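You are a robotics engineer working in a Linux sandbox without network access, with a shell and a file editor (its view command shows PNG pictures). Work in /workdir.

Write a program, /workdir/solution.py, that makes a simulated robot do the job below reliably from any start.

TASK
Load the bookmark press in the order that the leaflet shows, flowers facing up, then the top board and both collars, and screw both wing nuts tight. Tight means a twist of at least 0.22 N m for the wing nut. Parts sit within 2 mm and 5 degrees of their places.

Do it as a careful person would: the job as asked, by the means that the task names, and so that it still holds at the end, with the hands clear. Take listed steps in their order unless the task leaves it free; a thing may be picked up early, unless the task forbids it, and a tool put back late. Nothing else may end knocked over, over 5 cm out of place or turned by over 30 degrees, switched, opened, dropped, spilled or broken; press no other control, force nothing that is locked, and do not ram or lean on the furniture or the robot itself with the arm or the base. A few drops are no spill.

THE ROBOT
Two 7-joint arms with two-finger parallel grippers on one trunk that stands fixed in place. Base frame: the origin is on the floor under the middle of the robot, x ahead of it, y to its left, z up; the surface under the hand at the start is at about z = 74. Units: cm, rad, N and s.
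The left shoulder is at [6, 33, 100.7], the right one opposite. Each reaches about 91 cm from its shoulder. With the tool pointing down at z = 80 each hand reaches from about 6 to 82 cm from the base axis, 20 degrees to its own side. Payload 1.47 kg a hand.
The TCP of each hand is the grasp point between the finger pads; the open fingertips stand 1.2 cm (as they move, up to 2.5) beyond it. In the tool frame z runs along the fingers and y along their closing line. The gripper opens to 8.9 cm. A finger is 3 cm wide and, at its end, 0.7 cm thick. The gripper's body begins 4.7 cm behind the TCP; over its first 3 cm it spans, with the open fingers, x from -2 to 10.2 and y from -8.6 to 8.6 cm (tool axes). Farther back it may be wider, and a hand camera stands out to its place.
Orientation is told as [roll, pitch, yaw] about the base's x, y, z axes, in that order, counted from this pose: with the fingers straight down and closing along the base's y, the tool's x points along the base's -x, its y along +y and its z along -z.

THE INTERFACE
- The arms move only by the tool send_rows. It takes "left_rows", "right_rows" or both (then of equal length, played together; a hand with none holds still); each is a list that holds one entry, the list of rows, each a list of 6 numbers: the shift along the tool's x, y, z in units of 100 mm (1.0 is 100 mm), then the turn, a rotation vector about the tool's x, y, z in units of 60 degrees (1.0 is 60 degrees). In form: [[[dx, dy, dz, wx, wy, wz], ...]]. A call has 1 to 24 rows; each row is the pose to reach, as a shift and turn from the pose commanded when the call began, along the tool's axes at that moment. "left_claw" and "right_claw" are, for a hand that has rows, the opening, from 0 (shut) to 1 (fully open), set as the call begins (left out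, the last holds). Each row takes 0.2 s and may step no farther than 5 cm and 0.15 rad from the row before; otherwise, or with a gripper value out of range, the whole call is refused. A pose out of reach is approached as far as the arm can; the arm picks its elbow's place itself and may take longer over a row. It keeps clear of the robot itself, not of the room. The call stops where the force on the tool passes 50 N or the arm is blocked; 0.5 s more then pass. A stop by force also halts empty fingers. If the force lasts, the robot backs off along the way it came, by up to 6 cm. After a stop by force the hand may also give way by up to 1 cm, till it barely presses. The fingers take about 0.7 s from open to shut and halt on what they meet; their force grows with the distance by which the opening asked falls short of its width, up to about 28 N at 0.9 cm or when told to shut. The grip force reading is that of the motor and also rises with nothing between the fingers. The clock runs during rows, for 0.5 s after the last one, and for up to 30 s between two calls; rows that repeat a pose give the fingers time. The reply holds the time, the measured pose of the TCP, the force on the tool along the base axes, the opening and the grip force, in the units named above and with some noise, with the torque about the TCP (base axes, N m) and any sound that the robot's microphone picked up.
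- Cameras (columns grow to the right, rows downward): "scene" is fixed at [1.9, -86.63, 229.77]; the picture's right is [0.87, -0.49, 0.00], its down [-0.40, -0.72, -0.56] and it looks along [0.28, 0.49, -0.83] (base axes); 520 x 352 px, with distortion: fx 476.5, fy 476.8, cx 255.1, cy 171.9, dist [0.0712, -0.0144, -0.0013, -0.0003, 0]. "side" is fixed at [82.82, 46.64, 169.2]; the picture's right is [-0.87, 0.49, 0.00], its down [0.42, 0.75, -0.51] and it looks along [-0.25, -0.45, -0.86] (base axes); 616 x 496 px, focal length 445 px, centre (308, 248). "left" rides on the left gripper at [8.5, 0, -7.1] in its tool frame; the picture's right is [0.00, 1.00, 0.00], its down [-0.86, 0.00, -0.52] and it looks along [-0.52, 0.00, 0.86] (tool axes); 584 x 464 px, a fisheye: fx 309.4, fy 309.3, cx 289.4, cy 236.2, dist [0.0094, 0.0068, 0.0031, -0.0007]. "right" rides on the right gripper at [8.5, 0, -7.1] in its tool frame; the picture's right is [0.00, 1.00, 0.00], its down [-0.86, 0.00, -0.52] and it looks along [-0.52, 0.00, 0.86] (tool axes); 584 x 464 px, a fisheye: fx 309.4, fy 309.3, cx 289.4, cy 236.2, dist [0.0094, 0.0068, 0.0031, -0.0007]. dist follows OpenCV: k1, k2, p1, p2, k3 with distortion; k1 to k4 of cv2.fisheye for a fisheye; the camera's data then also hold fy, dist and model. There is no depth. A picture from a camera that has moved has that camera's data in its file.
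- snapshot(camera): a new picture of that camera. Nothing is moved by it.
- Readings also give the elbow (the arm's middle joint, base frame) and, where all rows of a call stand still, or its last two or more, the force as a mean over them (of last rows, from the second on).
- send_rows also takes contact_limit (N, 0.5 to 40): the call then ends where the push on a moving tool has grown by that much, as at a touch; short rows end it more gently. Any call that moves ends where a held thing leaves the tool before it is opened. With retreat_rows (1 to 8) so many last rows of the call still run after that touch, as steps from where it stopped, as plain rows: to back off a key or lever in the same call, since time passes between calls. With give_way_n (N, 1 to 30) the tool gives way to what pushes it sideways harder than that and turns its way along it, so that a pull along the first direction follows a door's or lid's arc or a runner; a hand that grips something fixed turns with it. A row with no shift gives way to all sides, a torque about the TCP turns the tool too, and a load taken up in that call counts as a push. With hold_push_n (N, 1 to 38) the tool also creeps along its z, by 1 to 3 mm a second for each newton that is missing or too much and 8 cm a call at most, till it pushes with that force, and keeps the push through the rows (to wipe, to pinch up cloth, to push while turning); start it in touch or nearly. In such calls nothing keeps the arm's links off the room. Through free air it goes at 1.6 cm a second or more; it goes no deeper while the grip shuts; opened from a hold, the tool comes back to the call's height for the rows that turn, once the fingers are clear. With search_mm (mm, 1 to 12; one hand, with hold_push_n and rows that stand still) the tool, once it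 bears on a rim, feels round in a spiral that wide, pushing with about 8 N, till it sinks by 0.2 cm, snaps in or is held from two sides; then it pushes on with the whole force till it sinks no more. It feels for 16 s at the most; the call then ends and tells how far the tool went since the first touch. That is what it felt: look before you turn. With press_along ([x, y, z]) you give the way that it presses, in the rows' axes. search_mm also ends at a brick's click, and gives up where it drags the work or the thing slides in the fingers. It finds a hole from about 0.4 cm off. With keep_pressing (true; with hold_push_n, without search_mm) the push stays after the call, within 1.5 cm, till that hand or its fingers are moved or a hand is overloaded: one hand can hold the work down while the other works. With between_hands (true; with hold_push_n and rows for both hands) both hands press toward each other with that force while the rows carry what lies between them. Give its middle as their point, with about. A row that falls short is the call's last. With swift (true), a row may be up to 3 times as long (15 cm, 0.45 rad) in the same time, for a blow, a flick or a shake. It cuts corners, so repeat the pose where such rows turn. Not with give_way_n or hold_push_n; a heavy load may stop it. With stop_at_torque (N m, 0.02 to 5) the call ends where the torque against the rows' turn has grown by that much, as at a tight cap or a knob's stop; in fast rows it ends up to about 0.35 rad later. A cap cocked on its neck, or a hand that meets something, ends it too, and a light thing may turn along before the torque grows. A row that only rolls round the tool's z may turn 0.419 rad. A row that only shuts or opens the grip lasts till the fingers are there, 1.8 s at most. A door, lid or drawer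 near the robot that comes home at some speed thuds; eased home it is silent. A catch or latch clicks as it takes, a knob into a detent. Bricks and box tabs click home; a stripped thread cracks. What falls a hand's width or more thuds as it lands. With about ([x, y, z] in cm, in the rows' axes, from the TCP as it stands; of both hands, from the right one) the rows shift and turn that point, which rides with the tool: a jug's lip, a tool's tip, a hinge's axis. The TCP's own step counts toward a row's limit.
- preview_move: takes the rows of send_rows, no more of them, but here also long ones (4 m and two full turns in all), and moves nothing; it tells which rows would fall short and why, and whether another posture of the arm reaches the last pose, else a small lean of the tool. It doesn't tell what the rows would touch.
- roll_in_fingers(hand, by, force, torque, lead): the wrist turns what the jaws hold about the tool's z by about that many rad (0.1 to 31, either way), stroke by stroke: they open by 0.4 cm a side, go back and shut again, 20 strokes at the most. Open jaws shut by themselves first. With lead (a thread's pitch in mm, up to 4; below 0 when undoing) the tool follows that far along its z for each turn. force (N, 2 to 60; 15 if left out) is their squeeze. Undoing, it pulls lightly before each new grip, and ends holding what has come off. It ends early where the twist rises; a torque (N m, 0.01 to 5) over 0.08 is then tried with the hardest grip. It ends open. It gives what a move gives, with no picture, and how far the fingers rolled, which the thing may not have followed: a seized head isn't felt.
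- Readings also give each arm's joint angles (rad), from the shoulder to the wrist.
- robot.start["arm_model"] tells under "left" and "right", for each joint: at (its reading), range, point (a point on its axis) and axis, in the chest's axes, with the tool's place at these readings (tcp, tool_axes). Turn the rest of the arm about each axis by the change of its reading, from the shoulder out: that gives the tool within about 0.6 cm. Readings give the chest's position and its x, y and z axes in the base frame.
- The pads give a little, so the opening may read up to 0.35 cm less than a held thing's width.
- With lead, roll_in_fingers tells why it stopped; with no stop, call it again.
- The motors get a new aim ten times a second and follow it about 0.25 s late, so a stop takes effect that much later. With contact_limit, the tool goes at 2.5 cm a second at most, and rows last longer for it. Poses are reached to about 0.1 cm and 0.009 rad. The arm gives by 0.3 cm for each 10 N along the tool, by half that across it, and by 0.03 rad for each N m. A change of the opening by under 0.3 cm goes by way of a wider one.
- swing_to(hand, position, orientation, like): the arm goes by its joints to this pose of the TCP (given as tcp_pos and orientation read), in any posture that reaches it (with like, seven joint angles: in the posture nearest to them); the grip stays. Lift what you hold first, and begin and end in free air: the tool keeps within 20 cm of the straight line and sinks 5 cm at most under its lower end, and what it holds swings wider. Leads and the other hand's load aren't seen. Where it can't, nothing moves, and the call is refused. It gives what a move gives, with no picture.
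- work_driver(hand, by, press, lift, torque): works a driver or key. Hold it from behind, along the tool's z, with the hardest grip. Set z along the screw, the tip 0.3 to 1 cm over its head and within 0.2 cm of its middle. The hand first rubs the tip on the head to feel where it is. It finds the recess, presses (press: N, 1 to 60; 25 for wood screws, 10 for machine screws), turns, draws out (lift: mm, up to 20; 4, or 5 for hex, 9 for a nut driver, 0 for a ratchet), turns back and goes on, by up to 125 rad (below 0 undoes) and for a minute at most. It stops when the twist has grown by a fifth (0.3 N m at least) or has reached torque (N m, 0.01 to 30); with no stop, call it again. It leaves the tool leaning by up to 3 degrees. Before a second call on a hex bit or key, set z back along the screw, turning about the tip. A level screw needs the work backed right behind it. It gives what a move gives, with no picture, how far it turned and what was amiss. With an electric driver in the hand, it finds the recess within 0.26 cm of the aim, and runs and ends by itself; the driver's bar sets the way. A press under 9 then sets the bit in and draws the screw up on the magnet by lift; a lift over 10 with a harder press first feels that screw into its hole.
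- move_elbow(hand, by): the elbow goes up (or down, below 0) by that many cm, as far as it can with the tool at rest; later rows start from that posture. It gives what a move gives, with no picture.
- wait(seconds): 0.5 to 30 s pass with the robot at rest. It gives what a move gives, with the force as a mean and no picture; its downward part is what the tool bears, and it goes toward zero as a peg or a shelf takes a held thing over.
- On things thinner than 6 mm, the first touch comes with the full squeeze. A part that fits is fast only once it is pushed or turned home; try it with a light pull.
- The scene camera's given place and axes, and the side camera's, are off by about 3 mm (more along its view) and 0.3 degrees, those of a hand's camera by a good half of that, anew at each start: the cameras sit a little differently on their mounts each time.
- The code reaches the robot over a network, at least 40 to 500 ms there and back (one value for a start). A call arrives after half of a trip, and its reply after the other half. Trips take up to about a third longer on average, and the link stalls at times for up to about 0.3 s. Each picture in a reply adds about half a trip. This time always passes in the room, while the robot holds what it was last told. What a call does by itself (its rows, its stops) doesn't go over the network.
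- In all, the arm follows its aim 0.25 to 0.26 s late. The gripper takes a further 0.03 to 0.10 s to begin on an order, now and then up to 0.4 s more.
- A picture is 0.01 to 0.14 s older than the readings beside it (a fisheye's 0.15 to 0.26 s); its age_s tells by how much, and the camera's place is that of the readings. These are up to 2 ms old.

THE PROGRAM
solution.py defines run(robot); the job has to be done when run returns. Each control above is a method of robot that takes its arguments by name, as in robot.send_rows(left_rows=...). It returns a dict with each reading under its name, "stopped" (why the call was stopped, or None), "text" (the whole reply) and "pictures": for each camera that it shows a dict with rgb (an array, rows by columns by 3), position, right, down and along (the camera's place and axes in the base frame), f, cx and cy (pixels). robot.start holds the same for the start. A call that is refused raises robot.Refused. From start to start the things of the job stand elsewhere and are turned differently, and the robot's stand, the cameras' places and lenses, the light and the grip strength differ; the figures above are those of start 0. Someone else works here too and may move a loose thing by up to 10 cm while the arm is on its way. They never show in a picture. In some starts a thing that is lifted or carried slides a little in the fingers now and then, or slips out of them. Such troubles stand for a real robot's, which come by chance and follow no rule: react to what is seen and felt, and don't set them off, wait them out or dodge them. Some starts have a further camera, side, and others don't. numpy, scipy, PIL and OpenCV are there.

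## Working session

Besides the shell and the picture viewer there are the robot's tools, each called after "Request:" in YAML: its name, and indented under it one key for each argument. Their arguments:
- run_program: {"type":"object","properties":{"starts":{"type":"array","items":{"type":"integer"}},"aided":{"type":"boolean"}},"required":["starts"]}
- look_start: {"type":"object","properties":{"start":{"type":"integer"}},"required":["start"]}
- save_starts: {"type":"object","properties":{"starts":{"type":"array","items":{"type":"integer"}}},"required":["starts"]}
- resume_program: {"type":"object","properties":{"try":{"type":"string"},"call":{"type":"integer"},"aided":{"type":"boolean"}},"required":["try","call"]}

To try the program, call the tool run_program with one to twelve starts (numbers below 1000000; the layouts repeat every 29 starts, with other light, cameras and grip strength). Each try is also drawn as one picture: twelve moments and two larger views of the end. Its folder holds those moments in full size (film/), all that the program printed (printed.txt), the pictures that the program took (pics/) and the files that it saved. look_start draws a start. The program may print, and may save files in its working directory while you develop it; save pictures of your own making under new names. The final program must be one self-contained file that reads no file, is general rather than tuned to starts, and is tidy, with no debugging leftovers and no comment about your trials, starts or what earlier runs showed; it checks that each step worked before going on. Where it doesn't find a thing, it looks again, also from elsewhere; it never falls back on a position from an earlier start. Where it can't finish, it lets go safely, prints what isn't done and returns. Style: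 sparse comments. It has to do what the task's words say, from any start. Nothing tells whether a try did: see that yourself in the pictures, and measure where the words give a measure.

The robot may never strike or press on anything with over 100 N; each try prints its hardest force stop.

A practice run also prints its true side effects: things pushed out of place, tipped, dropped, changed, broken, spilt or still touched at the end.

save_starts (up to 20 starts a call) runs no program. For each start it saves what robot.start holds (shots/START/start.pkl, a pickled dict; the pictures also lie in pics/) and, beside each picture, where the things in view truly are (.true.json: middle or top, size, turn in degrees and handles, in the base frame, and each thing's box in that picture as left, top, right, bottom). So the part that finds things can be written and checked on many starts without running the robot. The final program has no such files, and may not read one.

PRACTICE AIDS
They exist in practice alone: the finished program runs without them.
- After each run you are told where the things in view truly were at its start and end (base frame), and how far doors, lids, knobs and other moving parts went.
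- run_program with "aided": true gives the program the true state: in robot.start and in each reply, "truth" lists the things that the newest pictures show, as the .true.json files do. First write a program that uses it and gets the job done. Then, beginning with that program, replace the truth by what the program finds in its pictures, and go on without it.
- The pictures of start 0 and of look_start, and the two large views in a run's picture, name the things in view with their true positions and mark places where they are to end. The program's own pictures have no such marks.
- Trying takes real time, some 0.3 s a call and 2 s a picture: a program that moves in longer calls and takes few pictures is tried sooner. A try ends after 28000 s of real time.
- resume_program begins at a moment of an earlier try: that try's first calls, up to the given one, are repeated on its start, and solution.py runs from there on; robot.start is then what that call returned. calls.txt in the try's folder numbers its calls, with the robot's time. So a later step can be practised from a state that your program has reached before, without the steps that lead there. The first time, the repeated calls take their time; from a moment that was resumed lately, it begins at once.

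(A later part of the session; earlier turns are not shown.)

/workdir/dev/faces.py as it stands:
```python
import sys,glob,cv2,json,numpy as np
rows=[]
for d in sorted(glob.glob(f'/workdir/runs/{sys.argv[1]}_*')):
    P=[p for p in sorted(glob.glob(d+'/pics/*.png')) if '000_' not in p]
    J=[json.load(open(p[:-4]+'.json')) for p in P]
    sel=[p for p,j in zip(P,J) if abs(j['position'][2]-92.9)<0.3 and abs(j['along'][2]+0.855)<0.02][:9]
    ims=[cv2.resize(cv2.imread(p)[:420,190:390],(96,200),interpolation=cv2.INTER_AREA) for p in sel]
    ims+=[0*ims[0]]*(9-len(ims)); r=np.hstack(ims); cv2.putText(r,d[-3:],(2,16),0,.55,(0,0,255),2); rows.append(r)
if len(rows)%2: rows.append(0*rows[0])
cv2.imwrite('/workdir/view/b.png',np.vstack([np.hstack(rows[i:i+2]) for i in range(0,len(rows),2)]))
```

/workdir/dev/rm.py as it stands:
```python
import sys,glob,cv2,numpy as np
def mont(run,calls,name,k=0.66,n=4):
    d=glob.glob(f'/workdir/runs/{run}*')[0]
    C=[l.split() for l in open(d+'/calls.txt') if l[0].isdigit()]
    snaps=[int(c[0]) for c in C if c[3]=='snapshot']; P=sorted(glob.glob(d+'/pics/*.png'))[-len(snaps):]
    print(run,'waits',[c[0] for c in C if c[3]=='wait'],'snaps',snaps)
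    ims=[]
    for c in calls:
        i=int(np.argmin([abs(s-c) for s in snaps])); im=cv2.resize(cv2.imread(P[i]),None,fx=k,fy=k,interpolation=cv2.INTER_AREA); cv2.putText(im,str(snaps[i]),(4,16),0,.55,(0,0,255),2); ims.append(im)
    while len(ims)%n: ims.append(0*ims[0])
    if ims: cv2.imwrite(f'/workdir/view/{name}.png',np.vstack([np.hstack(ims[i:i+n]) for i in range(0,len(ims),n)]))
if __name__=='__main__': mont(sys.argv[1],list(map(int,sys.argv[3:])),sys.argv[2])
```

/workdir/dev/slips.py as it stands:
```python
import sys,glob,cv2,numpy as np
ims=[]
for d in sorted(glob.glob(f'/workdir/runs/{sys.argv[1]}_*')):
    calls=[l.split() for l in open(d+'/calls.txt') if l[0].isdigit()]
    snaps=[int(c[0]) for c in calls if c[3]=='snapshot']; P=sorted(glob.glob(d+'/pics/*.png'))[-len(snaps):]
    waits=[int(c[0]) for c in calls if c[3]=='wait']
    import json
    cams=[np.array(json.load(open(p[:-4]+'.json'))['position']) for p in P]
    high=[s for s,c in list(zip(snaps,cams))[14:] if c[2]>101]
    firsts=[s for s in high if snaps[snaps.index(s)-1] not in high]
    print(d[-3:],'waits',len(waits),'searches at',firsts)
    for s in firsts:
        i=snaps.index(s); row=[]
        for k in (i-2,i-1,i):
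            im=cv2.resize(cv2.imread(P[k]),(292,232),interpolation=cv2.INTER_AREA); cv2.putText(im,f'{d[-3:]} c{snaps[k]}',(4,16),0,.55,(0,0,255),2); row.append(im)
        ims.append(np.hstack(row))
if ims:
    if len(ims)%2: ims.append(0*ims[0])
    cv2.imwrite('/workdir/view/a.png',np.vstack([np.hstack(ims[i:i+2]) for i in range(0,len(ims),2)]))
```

View /workdir/view/b.png

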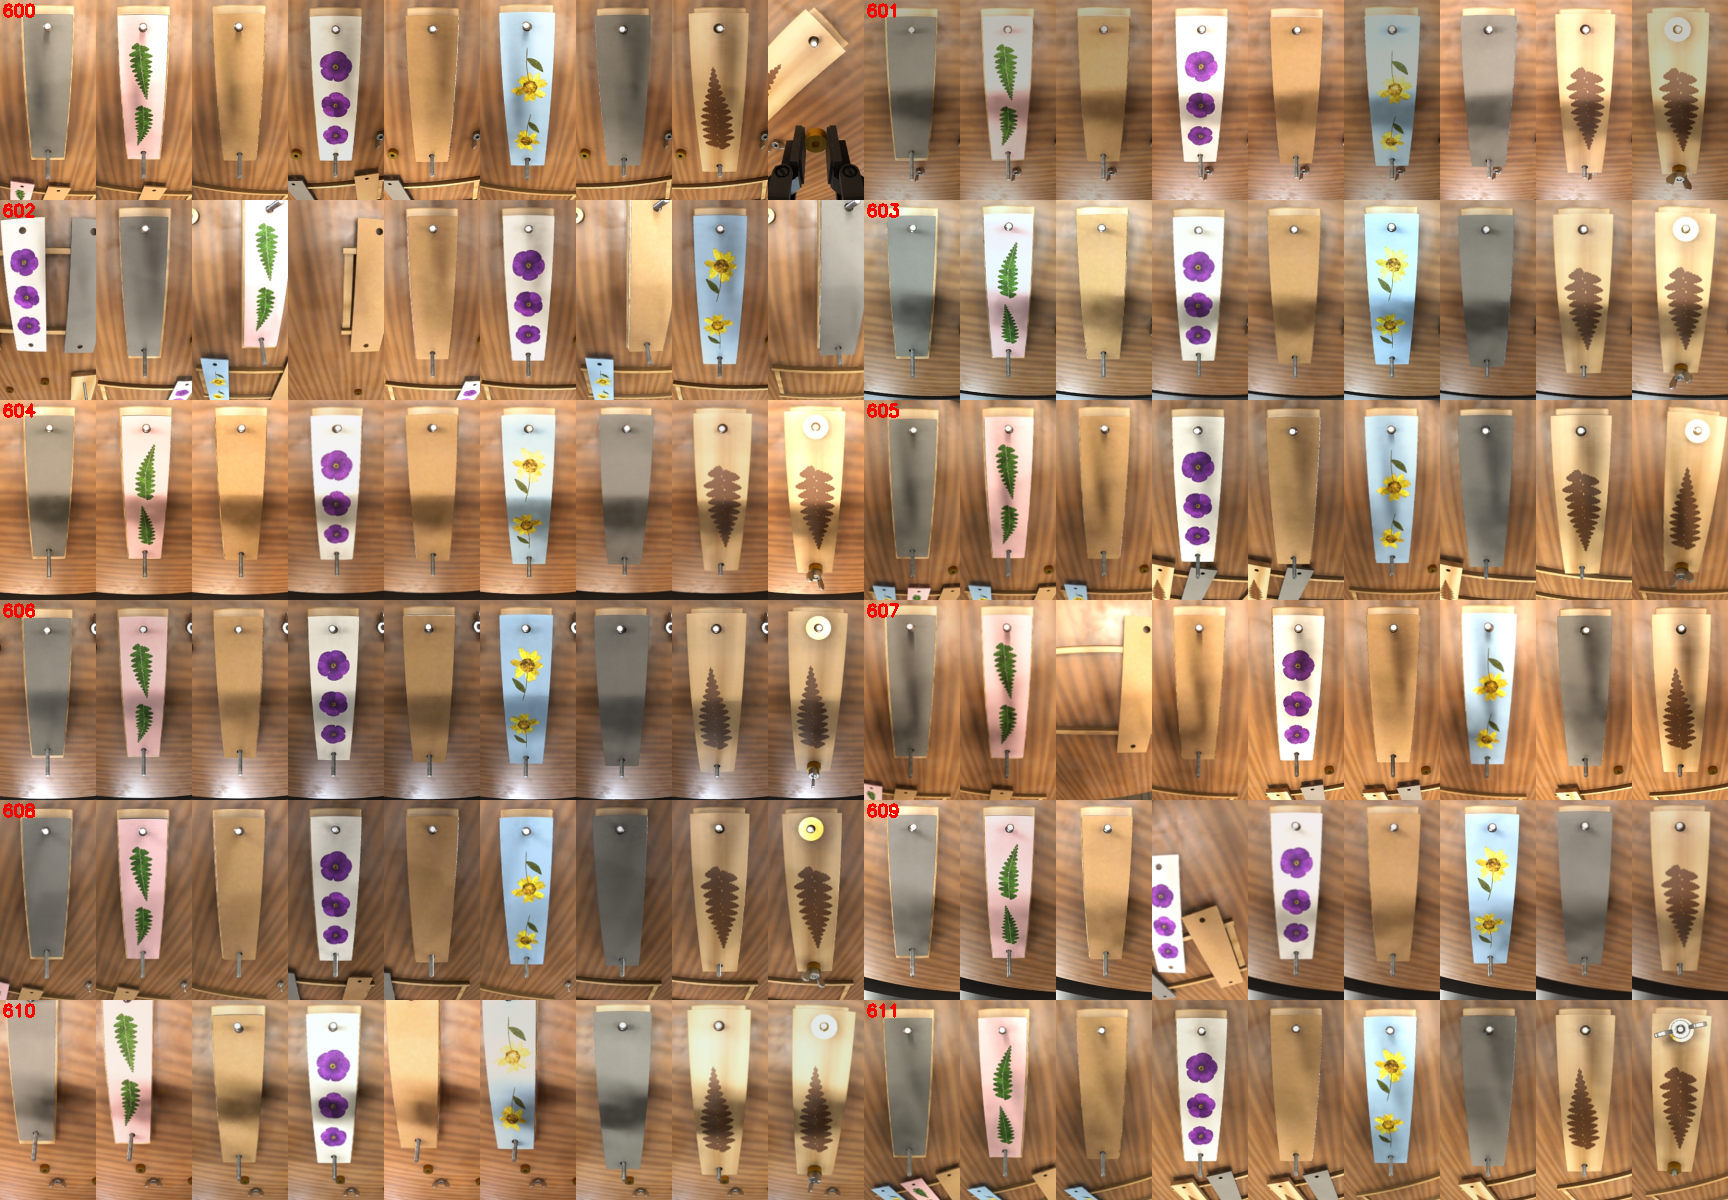

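View /workdir/view/c.png

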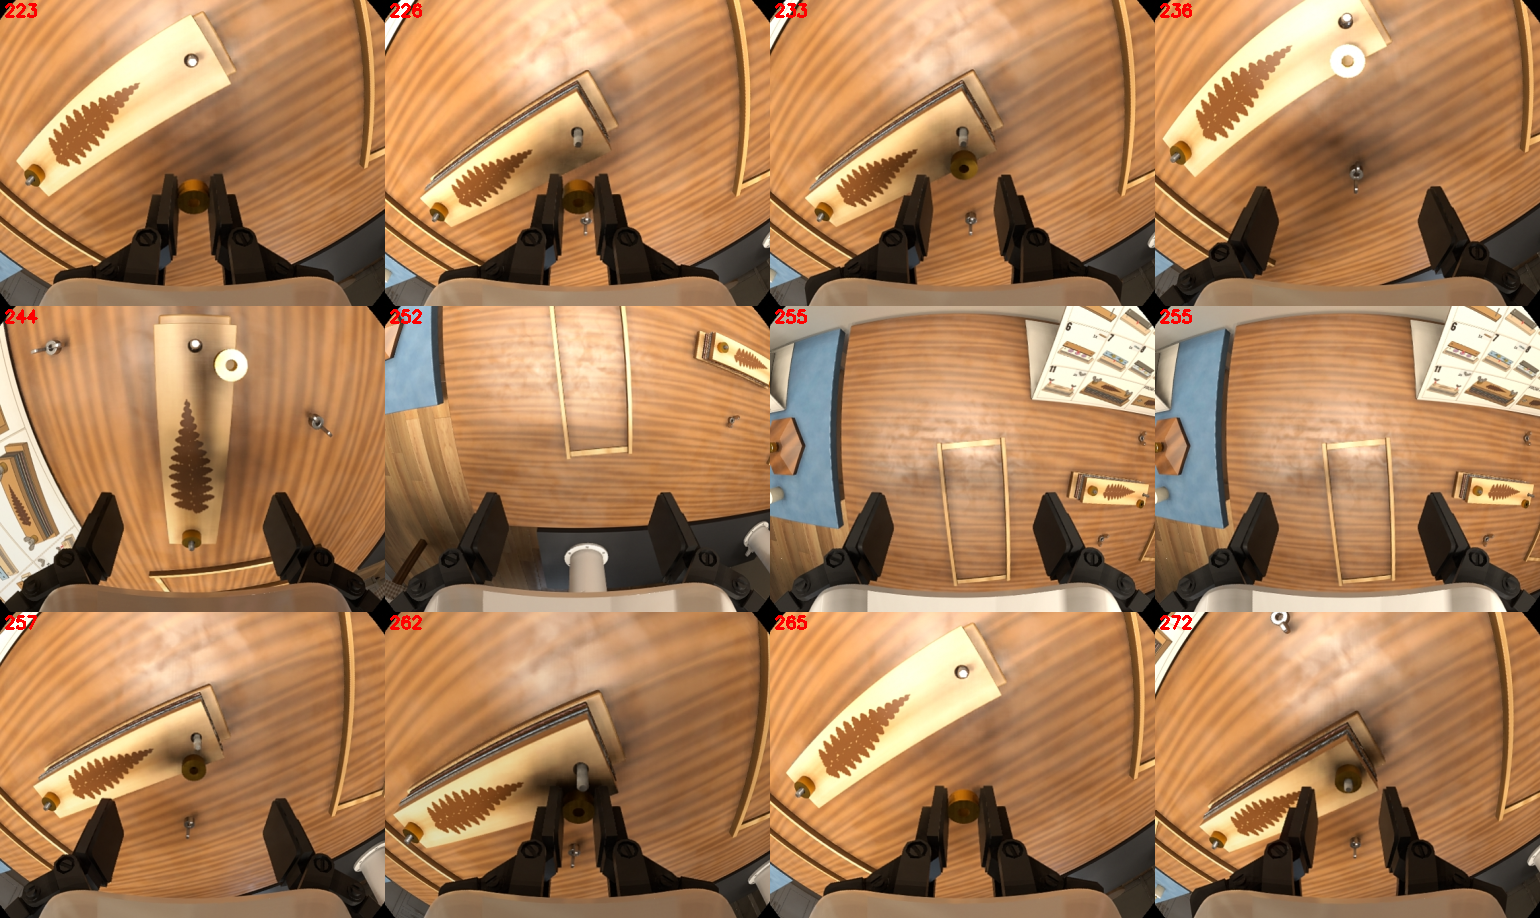

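Request:
run_program:
  starts: [612,613,614,615,616,617,618,619,620,621,622,623]

```text
start 612: the program ran to its end; ended at 991 s after 527 calls; force stops 0; side effects: none; picture: runs/045_start612/film.png
truly, at the start (base frame, cm): press base middle [37.5, 16.4, 77.6], turned 162.0 degrees; felt pad middle [55.2, 38.7, 75.4], turned -111.0 degrees; pink blotter middle [48.1, -10.5, 75.3], turned -80.0 degrees; corrugated card middle [39.8, 44.6, 75.4], turned -111.0 degrees; white blotter middle [47.5, 41.7, 75.3], turned -111.0 degrees; corrugated card middle [56.2, -9.2, 75.4], turned -80.0 degrees; blue blotter middle [40.1, -11.9, 75.3], turned -80.0 degrees; felt pad middle [64.3, -7.8, 75.4], turned -80.0 degrees; top board middle [62.8, 35.8, 75.8], turned -111.0 degrees; brass collar middle [65.1, 13.4, 74.5], turned 87.0 degrees; brass collar middle [62.1, 9.3, 74.5], turned -58.0 degrees; wing nut middle [70.1, 10.8, 75.0], turned 47.0 degrees; wing nut middle [72.4, -5.4, 75.0], turned 82.0 degrees; layer rest middle [52.2, -9.8, 74.6], turned -80.0 degrees; layer rest middle [51.3, 40.2, 74.6], turned -111.0 degrees
truly, at the end (base frame, cm): press base middle [37.2, 16.0, 77.6], turned 162.0 degrees; felt pad middle [37.2, 16.0, 78.0], turned 162.0 degrees; pink blotter middle [37.2, 16.1, 76.2], turned 162.0 degrees; corrugated card middle [37.1, 16.0, 77.3], turned 162.0 degrees; white blotter middle [37.2, 15.9, 76.9], turned 162.0 degrees; corrugated card middle [37.2, 15.9, 76.6], turned 162.0 degrees; blue blotter middle [37.1, 16.1, 77.6], turned -18.0 degrees; felt pad middle [37.1, 16.0, 75.8], turned 162.0 degrees; top board middle [37.3, 16.0, 78.9], turned 162.0 degrees; brass collar middle [45.5, 13.3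, 80.0], turned 86.0 degrees; brass collar middle [28.9, 18.7, 80.0], turned -53.0 degrees; wing nut middle [28.8, 18.7, 81.5], turned -14.0 degrees; wing nut middle [45.6, 13.3, 81.5], turned 142.0 degrees; layer rest middle [51.3, 40.2, 74.6], turned -111.0 degrees

start 613: the program ran to its end; ended at 1036 s after 556 calls; force stops 0; side effects: none; picture: runs/045_start613/film.png
truly, at the start (base frame, cm): press base middle [45.7, 11.3, 77.6], turned 179.0 degrees; felt pad middle [59.4, 37.1, 75.4], turned -90.0 degrees; pink blotter middle [46.3, -20.9, 75.3], turned -104.0 degrees; corrugated card middle [43.0, 37.0, 75.4], turned -90.0 degrees; white blotter middle [51.2, 37.1, 75.3], turned -90.0 degrees; corrugated card middle [54.3, -22.9, 75.4], turned -104.0 degrees; blue blotter middle [38.4, -18.9, 75.3], turned -104.0 degrees; felt pad middle [62.3, -24.9, 75.4], turned -104.0 degrees; top board middle [67.6, 37.1, 75.8], turned -90.0 degrees; brass collar middle [77.8, 27.6, 74.5], turned 76.0 degrees; brass collar middle [62.3, 2.7, 74.5], turned 87.0 degrees; wing nut middle [75.6, 8.6, 75.0], turned -165.0 degrees; wing nut middle [71.5, 2.9, 75.0], turned 103.0 degrees; layer rest middle [50.3, -21.9, 74.6], turned -104.0 degrees; layer rest middle [55.3, 37.1, 74.6], turned -90.0 degrees
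truly, at the end (base frame, cm): press base middle [45.9, 11.4, 77.6], turned 175.0 degrees; felt pad middle [45.9, 11.4, 78.0], turned 174.0 degrees; pink blotter middle [46.0, 11.3, 76.2], turned 174.0 degrees; corrugated card middle [45.9, 11.4, 77.3], turned 175.0 degrees; white blotter middle [46.0, 11.3, 76.9], turned 175.0 degrees; corrugated card middle [45.8, 11.4, 76.6], turned 174.0 degrees; blue blotter middle [46.0, 11.3, 77.6], turned 175.0 degrees; felt pad middle [46.0, 11.5, 75.8], turned 175.0 degrees; top board middle [46.0, 11.4, 78.9], turned 175.0 degrees; brass collar middle [54.6, 10.6, 80.0], turned 38.0 degrees; brass collar middle [37.2, 12.2, 80.0], turned 72.0 degrees; wing nut middle [54.6, 10.6, 81.5], turned 171.0 degrees; wing nut middle [37.1, 12.2, 81.5], turned 149.0 degrees; layer rest middle [55.3, 37.1, 74.6], turned -90.0 degrees; layer rest middle [50.3, -21.9, 74.6], turned -104.0 degrees

start 614: the program ran to its end; ended at 1303 s after 587 calls; force stops 0; side effects: none; picture: runs/045_start614/film.png
truly, at the start (base frame, cm): press base middle [45.4, -8.1, 77.6], turned -67.0 degrees; felt pad middle [65.4, 17.4, 75.4], turned -94.0 degrees; pink blotter middle [58.5, -39.2, 75.3], turned -96.0 degrees; corrugated card middle [49.1, 18.6, 75.4], turned -94.0 degrees; white blotter middle [57.2, 18.0, 75.3], turned -94.0 degrees; corrugated card middle [66.6, -40.1, 75.4], turned -96.0 degrees; blue blotter middle [50.3, -38.3, 75.3], turned -96.0 degrees; felt pad middle [74.8, -41.0, 75.4], turned -96.0 degrees; top board middle [88.1, 21.3, 74.6], turned 29.0 degrees; brass collar middle [67.6, -17.2, 74.5], turned 20.0 degrees; brass collar middle [60.2, -11.6, 74.5], turned -163.0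 degrees; wing nut middle [73.2, -8.6, 75.0], turned 6.0 degrees; wing nut middle [78.6, -25.3, 75.0], turned -154.0 degrees; layer rest middle [62.5, -39.7, 74.6], turned -96.0 degrees; layer rest middle [61.3, 17.7, 74.6], turned -94.0 degrees
truly, at the end (base frame, cm): press base middle [45.2, -8.4, 77.6], turned -70.0 degrees; felt pad middle [45.4, -8.4, 78.0], turned -70.0 degrees; pink blotter middle [45.2, -8.5, 76.2], turned 110.0 degrees; corrugated card middle [45.1, -8.4, 76.6], turned -71.0 degrees; white blotter middle [45.2, -8.5, 76.9], turned -71.0 degrees; corrugated card middle [45.2, -8.5, 77.3], turned 110.0 degrees; blue blotter middle [45.2, -8.5, 77.6], turned 109.0 degrees; felt pad middle [45.2, -8.4, 75.8], turned 110.0 degrees; top board middle [45.3, -8.5, 78.9], turned 110.0 degrees; brass collar middle [48.2, -16.7, 80.0], turned 22.0 degrees; brass collar middle [42.2, -0.1, 80.0], turned -157.0 degrees; wing nut middle [48.2, -16.7, 81.5], turned 15.0 degrees; wing nut middle [42.3, -0.1, 81.5], turned -26.0 degrees

start 615: the program ran to its end; ended at 1139 s after 564 calls; force stops 0; side effects: none; picture: runs/045_start615/film.png
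truly, at the start (base frame, cm): press base middle [37.9, 9.0, 77.6], turned 33.0 degrees; felt pad middle [55.6, 37.1, 75.4], turned -72.0 degrees; pink blotter middle [54.5, -24.8, 75.3], turned -76.0 degrees; corrugated card middle [40.0, 31.9, 75.4], turned -72.0 degrees; white blotter middle [47.8, 34.5, 75.3], turned -72.0 degrees; corrugated card middle [62.5, -22.8, 75.4], turned -76.0 degrees; blue blotter middle [46.6, -26.8, 75.3], turned -76.0 degrees; felt pad middle [70.4, -20.9, 75.4], turned -76.0 degrees; top board middle [81.9, 42.8, 74.6], turned -76.0 degrees; brass collar middle [66.0, 19.6, 74.5], turned -19.0 degrees; brass collar middle [69.9, 2.9, 74.5], turned 56.0 degrees; wing nut middle [66.0, 7.9, 75.0], turned 40.0 degrees; wing nut middle [71.6, -3.5, 75.0], turned 148.0 degrees; layer rest middle [51.7, 35.8, 74.6], turned -72.0 degrees; layer rest middle [58.5, -23.8, 74.6], turned -76.0 degrees
truly, at the end (base frame, cm): press base middle [37.9, 8.7, 77.6], turned 32.0 degrees; felt pad middle [38.0, 8.6, 78.0], turned 32.0 degrees; pink blotter middle [37.9, 8.6, 76.2], turned 32.0 degrees; corrugated card middle [37.8, 8.7, 77.3], turned 32.0 degrees; white blotter middle [38.0, 8.7, 76.9], turned 32.0 degrees; corrugated card middle [37.9, 8.7, 76.6], turned 32.0 degrees; blue blotter middle [37.9, 8.5, 77.6], turned 32.0 degrees; felt pad middle [38.0, 8.7, 75.8], turned 32.0 degrees; top board middle [38.0, 8.6, 78.9], turned 32.0 degrees; brass collar middle [30.5, 3.9, 80.0], turned -57.0 degrees; brass collar middle [45.4, 13.4, 80.0], turned 58.0 degrees; wing nut middle [30.4, 4.0, 81.5], turned -43.0 degrees; wing nut middle [45.3, 13.4, 81.5], turned -120.0 degrees; layer rest middle [51.7, 35.8, 74.6], turned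 -72.0 degrees

start 616: the program ran to its end; ended at 1097 s after 592 calls; force stops 0; side effects: none; picture: runs/045_start616/film.png
truly, at the start (base frame, cm): press base middle [57.7, 8.8, 77.6], turned 155.0 degrees; felt pad middle [69.5, 36.2, 75.4], turned -96.0 degrees; pink blotter middle [58.6, -18.6, 75.3], turned -113.0 degrees; corrugated card middle [53.2, 37.9, 75.4], turned -96.0 degrees; white blotter middle [61.3, 37.0, 75.3], turned -96.0 degrees; corrugated card middle [66.2, -21.8, 75.4], turned -113.0 degrees; blue blotter middle [51.0, -15.5, 75.3], turned -113.0 degrees; felt pad middle [73.8, -24.9, 75.4], turned -113.0 degrees; top board middle [83.4, 25.9, 75.3], turned 92.0 degrees; brass collar middle [60.1, 21.8, 74.5], turned 66.0 degrees; brass collar middle [81.0, 3.3, 74.5], turned -56.0 degrees; wing nut middle [53.0, 21.6, 75.0], turned 148.0 degrees; wing nut middle [74.7, 13.5, 75.0], turned -11.0 degrees; layer rest middle [65.4, 36.6, 74.6], turned -96.0 degrees; layer rest middle [62.4, -20.2, 74.6], turned -113.0 degrees
truly, at the end (base frame, cm): press base middle [57.8, 9.1, 77.6], turned 149.0 degrees; felt pad middle [57.7, 9.2, 78.0], turned 149.0 degrees; pink blotter middle [57.8, 9.1, 76.2], turned 150.0 degrees; corrugated card middle [57.7, 9.1, 77.3], turned 149.0 degrees; white blotter middle [57.8, 9.2, 76.9], turned 149.0 degrees; corrugated card middle [57.7, 9.1, 76.6], turned 149.0 degrees; blue blotter middle [57.8, 9.1, 77.6], turned -31.0 degrees; felt pad middle [57.7, 9.1, 75.8], turned 149.0 degrees; top board middle [57.7, 9.0, 78.9], turned -31.0 degrees; brass collar middle [50.2, 13.6, 80.0], turned -55.0 degrees; brass collar middle [65.4, 4.6, 80.0], turned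 -99.0 degrees; wing nut middle [65.3, 4.6, 81.5], turned 158.0 degrees; wing nut middle [50.2, 13.6, 81.5], turned -18.0 degrees

start 617: the program ran to its end; ended at 970 s after 504 calls; force stops 0; side effects: none; picture: runs/045_start617/film.png
truly, at the start (base frame, cm): press base middle [35.6, -5.5, 77.6], turned 178.0 degrees; felt pad middle [63.9, 21.7, 75.4], turned -95.0 degrees; pink blotter middle [50.4, -37.3, 75.3], turned -86.0 degrees; corrugated card middle [47.5, 23.0, 75.4], turned -95.0 degrees; white blotter middle [55.7, 22.3, 75.3], turned -95.0 degrees; corrugated card middle [58.6, -36.8, 75.4], turned -86.0 degrees; blue blotter middle [42.3, -37.8, 75.3], turned -86.0 degrees; felt pad middle [66.8, -36.3, 75.4], turned -86.0 degrees; top board middle [72.1, 21.0, 75.8], turned -95.0 degrees; brass collar middle [60.5, -9.3, 74.5], turned -161.0 degrees; brass collar middle [50.1, -14.5, 74.5], turned -33.0 degrees; wing nut middle [68.4, -1.3, 75.0], turned 23.0 degrees; wing nut middle [54.9, -1.3, 75.0], turned 141.0 degrees; layer rest middle [54.5, -37.0, 74.6], turned -86.0 degrees; layer rest middle [59.8, 22.0, 74.6], turned -95.0 degrees
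truly, at the end (base frame, cm): press base middle [35.5, -5.3, 77.6], turned 174.0 degrees; felt pad middle [35.4, -5.3, 78.0], turned -6.0 degrees; pink blotter middle [35.4, -5.3, 76.2], turned -7.0 degrees; corrugated card middle [35.5, -5.3, 77.3], turned -6.0 degrees; white blotter middle [35.4, -5.4, 76.9], turned -6.0 degrees; corrugated card middle [37.0, -7.5, 76.6], turned -14.0 degrees; blue blotter middle [35.5, -5.4, 77.6], turned -6.0 degrees; felt pad middle [35.3, -5.4, 75.8], turned -6.0 degrees; top board middle [35.4, -5.5, 78.9], turned -6.0 degrees; brass collar middle [26.7, -4.4, 80.0], turned 179.0 degrees; brass collar middle [44.2, -6.4, 80.0], turned -37.0 degrees; wing nut middle [44.2, -6.3, 81.5], turned -38.0 degrees; wing nut middle [26.7, -4.4, 81.5], turned 124.0 degrees; layer rest middle [54.5, -37.0, 74.6], turned -86.0 degrees

start 618: the program ran to its end; ended at 1066 s after 554 calls; force stops 0; side effects: none; picture: runs/045_start618/film.png
truly, at the start (base frame, cm): press base middle [62.6, 9.0, 77.6], turned 116.0 degrees; felt pad middle [56.8, 36.3, 75.4], turned -92.0 degrees; pink blotter middle [56.8, -25.8, 75.3], turned -81.0 degrees; corrugated card middle [40.4, 36.9, 75.4], turned -92.0 degrees; white blotter middle [48.6, 36.6, 75.3], turned -92.0 degrees; corrugated card middle [64.9, -24.5, 75.4], turned -81.0 degrees; blue blotter middle [48.7, -27.1, 75.3], turned -81.0 degrees; felt pad middle [73.0, -23.2, 75.4], turned -81.0 degrees; top board middle [76.1, 44.4, 74.6], turned 72.0 degrees; brass collar middle [47.6, 17.1, 74.5], turned -13.0 degrees; brass collar middle [45.9, -7.9, 74.5], turned 139.0 degrees; wing nut middle [73.8, -1.5, 75.0], turned -108.0 degrees; wing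 nut middle [83.6, -21.8, 75.0], turned -96.0 degrees; layer rest middle [52.7, 36.4, 74.6], turned -92.0 degrees; layer rest middle [60.9, -25.1, 74.6], turned -81.0 degrees
truly, at the end (base frame, cm): press base middle [62.4, 8.9, 77.6], turned 112.0 degrees; felt pad middle [62.5, 9.0, 78.0], turned 112.0 degrees; pink blotter middle [62.4, 8.9, 76.2], turned 112.0 degrees; corrugated card middle [62.4, 9.0, 77.3], turned 112.0 degrees; white blotter middle [62.5, 8.9, 76.9], turned 113.0 degrees; corrugated card middle [62.4, 8.9, 76.6], turned 112.0 degrees; blue blotter middle [62.5, 9.0, 77.6], turned 112.0 degrees; felt pad middle [62.4, 9.0, 75.8], turned 112.0 degrees; top board middle [62.5, 9.0, 78.9], turned -68.0 degrees; brass collar middle [65.8, 0.9, 80.0], turned -2.0 degrees; brass collar middle [59.1, 17.0, 80.0], turned 164.0 degrees; wing nut middle [65.8, 0.8, 81.5], turned 38.0 degrees; wing nut middle [59.1, 17.1, 81.5], turned -7.0 degrees; layer rest middle [52.7, 36.4, 74.6], turned -92.0 degrees

start 619: the program ran to its end; ended at 926 s after 504 calls; force stops 0; side effects: none; picture: runs/045_start619/film.png
truly, at the start (base frame, cm): press base middle [55.2, 10.4, 77.6], turned -173.0 degrees; felt pad middle [60.4, 33.4, 75.4], turned -90.0 degrees; pink blotter middle [50.7, -24.0, 75.3], turned -85.0 degrees; corrugated card middle [44.0, 33.4, 75.4], turned -90.0 degrees; white blotter middle [52.2, 33.4, 75.3], turned -90.0 degrees; corrugated card middle [58.8, -23.3, 75.4], turned -85.0 degrees; blue blotter middle [42.5, -24.8, 75.3], turned -85.0 degrees; felt pad middle [67.0, -22.5, 75.4], turned -85.0 degrees; top board middle [79.7, 39.4, 74.6], turned 133.0 degrees; brass collar middle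 [43.7, -5.6, 74.5], turned 5.0 degrees; brass collar middle [34.8, 6.1, 74.5], turned 121.0 degrees; wing nut middle [52.4, 18.7, 75.0], turned -4.0 degrees; wing nut middle [59.4, -7.3, 75.0], turned 176.0 degrees; layer rest middle [54.8, -23.6, 74.6], turned -85.0 degrees; layer rest middle [56.3, 33.4, 74.6], turned -90.0 degrees
truly, at the end (base frame, cm): press base middle [55.1, 10.4, 77.6], turned -176.0 degrees; felt pad middle [55.0, 10.4, 78.0], turned -176.0 degrees; pink blotter middle [55.1, 10.4, 76.2], turned -176.0 degrees; corrugated card middle [55.0, 10.3, 77.3], turned -177.0 degrees; white blotter middle [55.0, 10.4, 76.9], turned -177.0 degrees; corrugated card middle [55.1, 10.5, 76.6], turned -176.0 degrees; blue blotter middle [55.0, 10.4, 77.6], turned -177.0 degrees; felt pad middle [55.0, 10.3, 75.8], turned -177.0 degrees; top board middle [55.0, 10.3, 78.9], turned -177.0 degrees; brass collar middle [46.3, 9.8, 80.0], turned 16.0 degrees; brass collar middle [63.8, 10.9, 80.0], turned 142.0 degrees; wing nut middle [63.9, 10.9, 81.5], turned -14.0 degrees; wing nut middle [46.3, 9.8, 81.5], turned 166.0 degrees; layer rest middle [56.3, 33.4, 74.6], turned -90.0 degrees

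start 620: the program ran to its end; ended at 1416 s after 689 calls; force stops 0; side effects: none; picture: runs/045_start620/film.png
truly, at the start (base frame, cm): press base middle [48.3, -18.9, 77.6], turned -8.0 degrees; felt pad middle [72.2, 21.9, 75.4], turned -89.0 degrees; pink blotter middle [58.5, -39.5, 75.3], turned -75.0 degrees; corrugated card middle [55.8, 21.6, 75.4], turned -89.0 degrees; white blotter middle [64.0, 21.7, 75.3], turned -89.0 degrees; corrugated card middle [66.4, -37.4, 75.4], turned -75.0 degrees; blue blotter middle [50.6, -41.5, 75.3], turned -75.0 degrees; felt pad middle [74.4, -35.3, 75.4], turned -75.0 degrees; top board middle [82.1, 30.2, 75.6], turned -94.0 degrees; brass collar middle [53.1, 7.8, 74.5], turned -74.0 degrees; brass collar middle [64.0, -12.8, 74.5], turned 33.0 degrees; wing nut middle [62.6, -7.5, 75.0], turned 121.0 degrees; wing nut middle [75.1, -5.8, 75.0], turned -163.0 degrees; layer rest middle [62.5, -38.4, 74.6], turned -75.0 degrees; layer rest middle [68.1, 21.8, 74.6], turned -89.0 degrees
truly, at the end (base frame, cm): press base middle [48.4, -19.4, 77.6], turned -11.0 degrees; felt pad middle [48.3, -19.4, 78.0], turned -11.0 degrees; pink blotter middle [48.4, -19.3, 76.2], turned -12.0 degrees; corrugated card middle [48.3, -19.5, 77.3], turned -11.0 degrees; white blotter middle [48.4, -19.2, 76.9], turned -11.0 degrees; corrugated card middle [48.4, -19.4, 76.6], turned -11.0 degrees; blue blotter middle [48.4, -19.3, 77.6], turned -11.0 degrees; felt pad middle [48.5, -19.3, 75.8], turned -11.0 degrees; top board middle [48.4, -19.5, 78.9], turned -11.0 degrees; brass collar middle [39.8, -17.6, 80.0], turned -78.0 degrees; brass collar middle [57.0, -21.2, 80.0], turned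 -12.0 degrees; wing nut middle [39.8, -17.7, 81.5], turned -145.0 degrees; wing nut middle [57.1, -21.1, 81.5], turned -163.0 degrees

start 621: the program ran to its end; ended at 1099 s after 538 calls; force stops 0; side effects: none; picture: runs/045_start621/film.png
truly, at the start (base frame, cm): press base middle [53.4, -1.4, 77.6], turned 96.0 degrees; felt pad middle [60.1, 26.4, 75.4], turned -102.0 degrees; pink blotter middle [50.9, -32.4, 75.3], turned -110.0 degrees; corrugated card middle [44.1, 30.0, 75.4], turned -102.0 degrees; white blotter middle [52.1, 28.2, 75.3], turned -102.0 degrees; corrugated card middle [58.6, -35.2, 75.4], turned -110.0 degrees; blue blotter middle [43.2, -29.6, 75.3], turned -110.0 degrees; felt pad middle [66.3, -38.0, 75.4], turned -110.0 degrees; top board middle [84.5, 31.1, 74.6], turned 124.0 degrees; brass collar middle [84.5, -31.0, 74.5], turned 29.0 degrees; brass collar middle [71.0, -19.0, 74.5], turned 69.0 degrees; wing nut middle [62.9, -3.4, 75.0], turned -20.0 degrees; wing nut middle [43.9, 1.7, 75.0], turned 135.0 degrees; layer rest middle [56.1, 27.3, 74.6], turned -102.0 degrees; layer rest middle [54.8, -33.8, 74.6], turned -110.0 degrees
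truly, at the end (base frame, cm): press base middle [52.8, -1.8, 77.6], turned 94.0 degrees; felt pad middle [52.9, -1.8, 78.0], turned 93.0 degrees; pink blotter middle [52.7, -2.0, 76.2], turned -87.0 degrees; corrugated card middle [52.9, -1.8, 77.3], turned 93.0 degrees; white blotter middle [52.8, -1.8, 76.9], turned 93.0 degrees; corrugated card middle [52.9, -1.8, 76.6], turned -86.0 degrees; blue blotter middle [52.8, -1.8, 77.6], turned -86.0 degrees; felt pad middle [52.8, -2.0, 75.8], turned -87.0 degrees; top board middle [53.0, -1.9, 78.9], turned -87.0 degrees; brass collar middle [52.4, 7.0, 80.0], turned 60.0 degrees; brass collar middle [53.4, -10.6, 80.0], turned 77.0 degrees; wing nut middle [53.4, -10.6, 81.5], turned 30.0 degrees; wing nut middle [52.3, 7.0, 81.5], turned -134.0 degrees; layer rest middle [54.8, -33.8, 74.6], turned -110.0 degrees; layer rest middle [56.1, 27.3, 74.6], turned -102.0 degrees

start 622: the program ran to its end; ended at 1202 s after 580 calls; force stops 0; side effects: none; picture: runs/045_start622/film.png
truly, at the start (base frame, cm): press base middle [59.6, -2.4, 77.6], turned 25.0 degrees; felt pad middle [71.6, 24.0, 75.4], turned -80.0 degrees; pink blotter middle [57.9, -35.8, 75.3], turned -79.0 degrees; corrugated card middle [55.5, 21.2, 75.4], turned -80.0 degrees; white blotter middle [63.6, 22.6, 75.3], turned -80.0 degrees; corrugated card middle [66.0, -34.2, 75.4], turned -79.0 degrees; blue blotter middle [49.9, -37.3, 75.3], turned -79.0 degrees; felt pad middle [74.0, -32.7, 75.4], turned -79.0 degrees; top board middle [86.8, 31.8, 74.9], turned -97.0 degrees; brass collar middle [57.1, -15.8, 74.5], turned 166.0 degrees; brass collar middle [85.3, -7.5, 74.5], turned -33.0 degrees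; wing nut middle [77.0, 8.0, 75.0], turned 160.0 degrees; wing nut middle [74.9, -12.8, 75.0], turned 157.0 degrees; layer rest middle [62.0, -35.0, 74.6], turned -79.0 degrees
truly, at the end (base frame, cm): press base middle [59.5, -2.5, 77.6], turned 20.0 degrees; felt pad middle [59.5, -2.5, 78.0], turned 20.0 degrees; pink blotter middle [59.4, -2.5, 76.2], turned 20.0 degrees; corrugated card middle [59.4, -2.5, 77.3], turned 20.0 degrees; white blotter middle [59.5, -2.5, 76.9], turned 20.0 degrees; corrugated card middle [59.6, -2.6, 76.6], turned 20.0 degrees; blue blotter middle [59.4, -2.5, 77.6], turned 20.0 degrees; felt pad middle [59.6, -2.5, 75.8], turned 20.0 degrees; top board middle [59.6, -2.6, 78.9], turned -160.0 degrees; brass collar middle [51.3, -5.5, 80.0], turned 156.0 degrees; brass collar middle [67.8, 0.4, 80.0], turned -25.0 degrees; wing nut middle [67.8, 0.5, 81.5], turned 151.0 degrees; wing nut middle [51.2, -5.5, 81.5], turned -146.0 degrees

start 623: the program ran to its end; ended at 1034 s after 528 calls; force stops 0; side effects: none; picture: runs/045_start623/film.png
truly, at the start (base frame, cm): press base middle [46.8, -13.2, 77.6], turned 9.0 degrees; felt pad middle [65.0, 22.9, 75.4], turned -86.0 degrees; pink blotter middle [55.6, -30.4, 75.3], turned -93.0 degrees; corrugated card middle [48.7, 21.7, 75.4], turned -86.0 degrees; white blotter middle [56.8, 22.3, 75.3], turned -86.0 degrees; corrugated card middle [63.8, -30.9, 75.4], turned -93.0 degrees; blue blotter middle [47.4, -30.0, 75.3], turned -93.0 degrees; felt pad middle [72.0, -31.3, 75.4], turned -93.0 degrees; top board middle [86.5, 26.4, 74.9], turned 177.0 degrees; brass collar middle [57.3, 8.8, 74.5], turned 47.0 degrees; brass collar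 middle [58.8, -5.6, 74.5], turned -87.0 degrees; wing nut middle [70.3, 0.9, 75.0], turned 31.0 degrees; wing nut middle [41.9, 0.7, 75.0], turned 69.0 degrees; layer rest middle [60.9, 22.6, 74.6], turned -86.0 degrees; layer rest middle [59.7, -30.7, 74.6], turned -93.0 degrees
truly, at the end (base frame, cm): press base middle [46.6, -12.6, 77.6], turned 6.0 degrees; felt pad middle [46.6, -12.7, 78.0], turned 6.0 degrees; pink blotter middle [46.7, -12.7, 76.2], turned -174.0 degrees; corrugated card middle [46.6, -12.6, 77.3], turned 6.0 degrees; white blotter middle [46.5, -12.7, 76.9], turned 6.0 degrees; corrugated card middle [46.7, -12.7, 76.6], turned -174.0 degrees; blue blotter middle [46.6, -12.6, 77.6], turned -174.0 degrees; felt pad middle [46.7, -12.7, 75.8], turned -174.0 degrees; top board middle [46.8, -12.8, 78.9], turned -174.0 degrees; brass collar middle [55.4, -11.8, 80.0], turned 32.0 degrees; brass collar middle [37.9, -13.7, 80.0], turned -162.0 degrees; wing nut middle [55.4, -11.7, 81.5], turned -39.0 degrees; wing nut middle [37.9, -13.6, 81.5], turned 138.0 degrees
```

```bash
cd /workdir; for d in runs/045_*; do echo "$d printed: $(cat $d/printed.txt)"; done; python dev/slips.py 045; python dev/faces.py 045
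```

```text
runs/045_start612 printed: 
runs/045_start613 printed: 
runs/045_start614 printed: 
runs/045_start615 printed: 
runs/045_start616 printed: 
runs/045_start617 printed: 
runs/045_start618 printed: 
runs/045_start619 printed: 
runs/045_start620 printed: 
runs/045_start621 printed: 
runs/045_start622 printed: 
runs/045_start623 printed: 
612 waits 7 searches at []
613 waits 5 searches at []
614 waits 6 searches at [582]
615 waits 5 searches at [177, 400]
616 waits 7 searches at [161, 232]
617 waits 4 searches at [499]
618 waits 4 searches at [381]
619 waits 3 searches at []
620 waits 15 searches at [144, 165, 196, 267, 297, 333]
621 waits 3 searches at []
622 waits 4 searches at [165]
623 waits 6 searches at []
```

```bash
cd /workdir && python dev/rm.py 044_start600 d >/dev/null; python dev/rm.py 045_start617 c 63 65 71 73 75 79 81 89 91 95 97 112; sed -n 62,100p runs/045_start617/calls.txt | tr '\n' ';'; grep -n "def threaded_share" -A22 src/b_see.py; grep -n "def edge_share" -A10 src/b_see.py; grep -n "def looks_like" -A14 src/b_see.py; ls runs/045_start617/film
```

```text
045_start617 waits ['74', '197', '216', '362'] snaps [4, 6, 8, 10, 12, 14, 16, 19, 21, 23, 25, 27, 29, 31, 34, 40, 42, 44, 48, 50, 56, 58, 60, 64, 66, 72, 76, 79, 85, 87, 89, 93, 95, 101, 103, 105, 109, 112, 118, 120, 122, 126, 130, 136, 138, 140, 144, 146, 148, 155, 157, 159, 161, 165, 167, 172, 175, 177, 181, 183, 185, 190, 193, 195, 200, 202, 204, 209, 212, 214, 220, 226, 232, 238, 244, 250, 256, 262, 268, 274, 280, 316, 348, 350, 355, 358, 360, 366, 372, 378, 384, 390, 396, 402, 408, 414, 420, 426, 462, 496, 499, 501]
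62 138.6 s send_rows;63 140.9 s send_rows;64 141.0 s snapshot;65 146.2 s send_rows;66 146.4 s snapshot;67 149.0 s send_rows;68 150.8 s send_rows;69 152.5 s send_rows;70 154.0 s send_rows;71 156.6 s send_rows;72 156.8 s snapshot;73 160.8 s send_rows;74 162.0 s wait;75 163.1 s send_rows;76 163.2 s snapshot;77 168.2 s send_rows;78 173.3 s send_rows;79 173.4 s snapshot;80 176.0 s send_rows;81 177.7 s send_rows;82 179.6 s send_rows;83 181.0 s send_rows;84 183.5 s send_rows;85 183.6 s snapshot;86 189.2 s send_rows;87 189.4 s snapshot;88 191.8 s send_rows;89 191.9 s snapshot;90 194.3 s send_rows;91 196.0 s send_rows;92 198.2 s send_rows;93 198.4 s snapshot;94 202.8 s send_rows;95 203.0 s snapshot;96 205.6 s send_rows;97 207.2 s send_rows;98 208.9 s send_rows;99 210.3 s send_rows;100 212.8 s send_rows;396:def threaded_share(view, plate):
397-    """How well the picture bears out a plate's edges, its holes, and the studs that stand in them."""
398-    holes = [share for feature, share in support(view, plate).items() if feature > 3]
399-    studs = list(support(view, fit_studs(view, plate.pose)).values())
400-    return (edge_share(view, plate) + np.mean(holes or 0) + np.mean(studs or 0)) / 3
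401-
402-
403-def spot_tip(view, expected, reach):
404-    """Where the bright tip of a stud is, seen from above; None if it isn't near the expected place."""
405-    shifts = grid(*[np.arange(-reach, reach + 0.01, 0.03)] * 2, [0])
406-    disc, rim = (view.read(view.rgb, view.pixel(expected + shifts[:, None] + ring)).min(-1) for ring in
407-                 (np.r_[arc(0, 0, 0.16, 10)[0], arc(0, 0, 0.06, 3)[0]], arc(0, 0, 0.275, 16)[0]))
408-    score = np.log((np.percentile(disc, 20, axis=1) + 20) / (np.percentile(rim, 75, axis=1) + 20))
409-    tip = refine([view], Thing("tip", Pose(expected + shifts[score.argmax()])), FLAT, (2, 2, 2))
410-    debug("tip", tip.pose.p - expected, score.max(), quality(view, tip))  #DBG
411-    return tip.pose.p if score.max() > 0.15 and score.max() + quality(view, tip) > 0.8 else None
412-
413-
414-def wing_yaw(view, nut):
415-    """The yaw at which the most grey lies where the tops of the wings would be."""
416-    tops = np.array([[s * x, 0, z] for s in (-1, 1) for x, z in ((0.9, 1.6), (1.1, 1.9), (1.35, 2.1), (1.6, 2.05))])
417-    yaws = np.arange(45) * np.pi / 45
418-    points = np.array([(nut.pose * level(0, 0, 0, yaw)).at(tops) for yaw in yaws])
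386:def edge_share(view, plate):
387-    """How well the picture bears out a plate's sides and ends, of which one may be out of sight."""
388-    shares = [share for feature, share in support(view, plate).items() if feature < 4]
389-    return float(np.mean(shares)) if len(shares) > 2 else 0.0
390-
391-
392-def fit_studs(view, base):
393-    return refine([view], Thing("studs", base.raised_to(TABLE)), upright(0.1, 0.01), (4, 3, 3, 2, 2))
394-
395-
396-def threaded_share(view, plate):
368:def looks_like(view, plate):
369-    """False if the face is that of another kind of plate. Bare wood, card and felt may look alike."""
370-    alike = {"base": PLAIN, "card": PLAIN, "felt": PLAIN, "board": ("card", "glare")}.get(plate.kind, ())
371-    return plate_kind(view, plate.pose, plate.size[2]) in (None, plate.kind, *alike)
372-
373-
374-def spot_press(view, kind="base", z=TABLE):
375-    """The press, by its uppermost part, which is of that kind and has its underside at z."""
376-    plan, found = Plan(view, z + SIZE[kind][2], 0.3, 0.07), []
377-    for _, p, yaw in plan.candidates(rectangle(kind), PLATE_YAWS, 0.24, 2.5):
378-        top = refine([view], Thing(kind, level(*p[:2], z, yaw)), FLAT, (5, 4, 3, 3, 2, 2))
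379-        studs = 1.0 if kind == "board" else quality(view, Thing("studs", top.pose.raised_to(TABLE)), 1)
380-        top.score = (2 * edge_share(view, top) + studs) / 3
381-        if top.score > 0.75 and looks_like(view, top):
382-            found.append(top)
00_0s.png
01_44s.png
02_82s.png
03_123s.png
04_173s.png
05_246s.png
06_309s.png
07_427s.png
08_590s.png
09_776s.png
10_860s.png
11_970s.png
```

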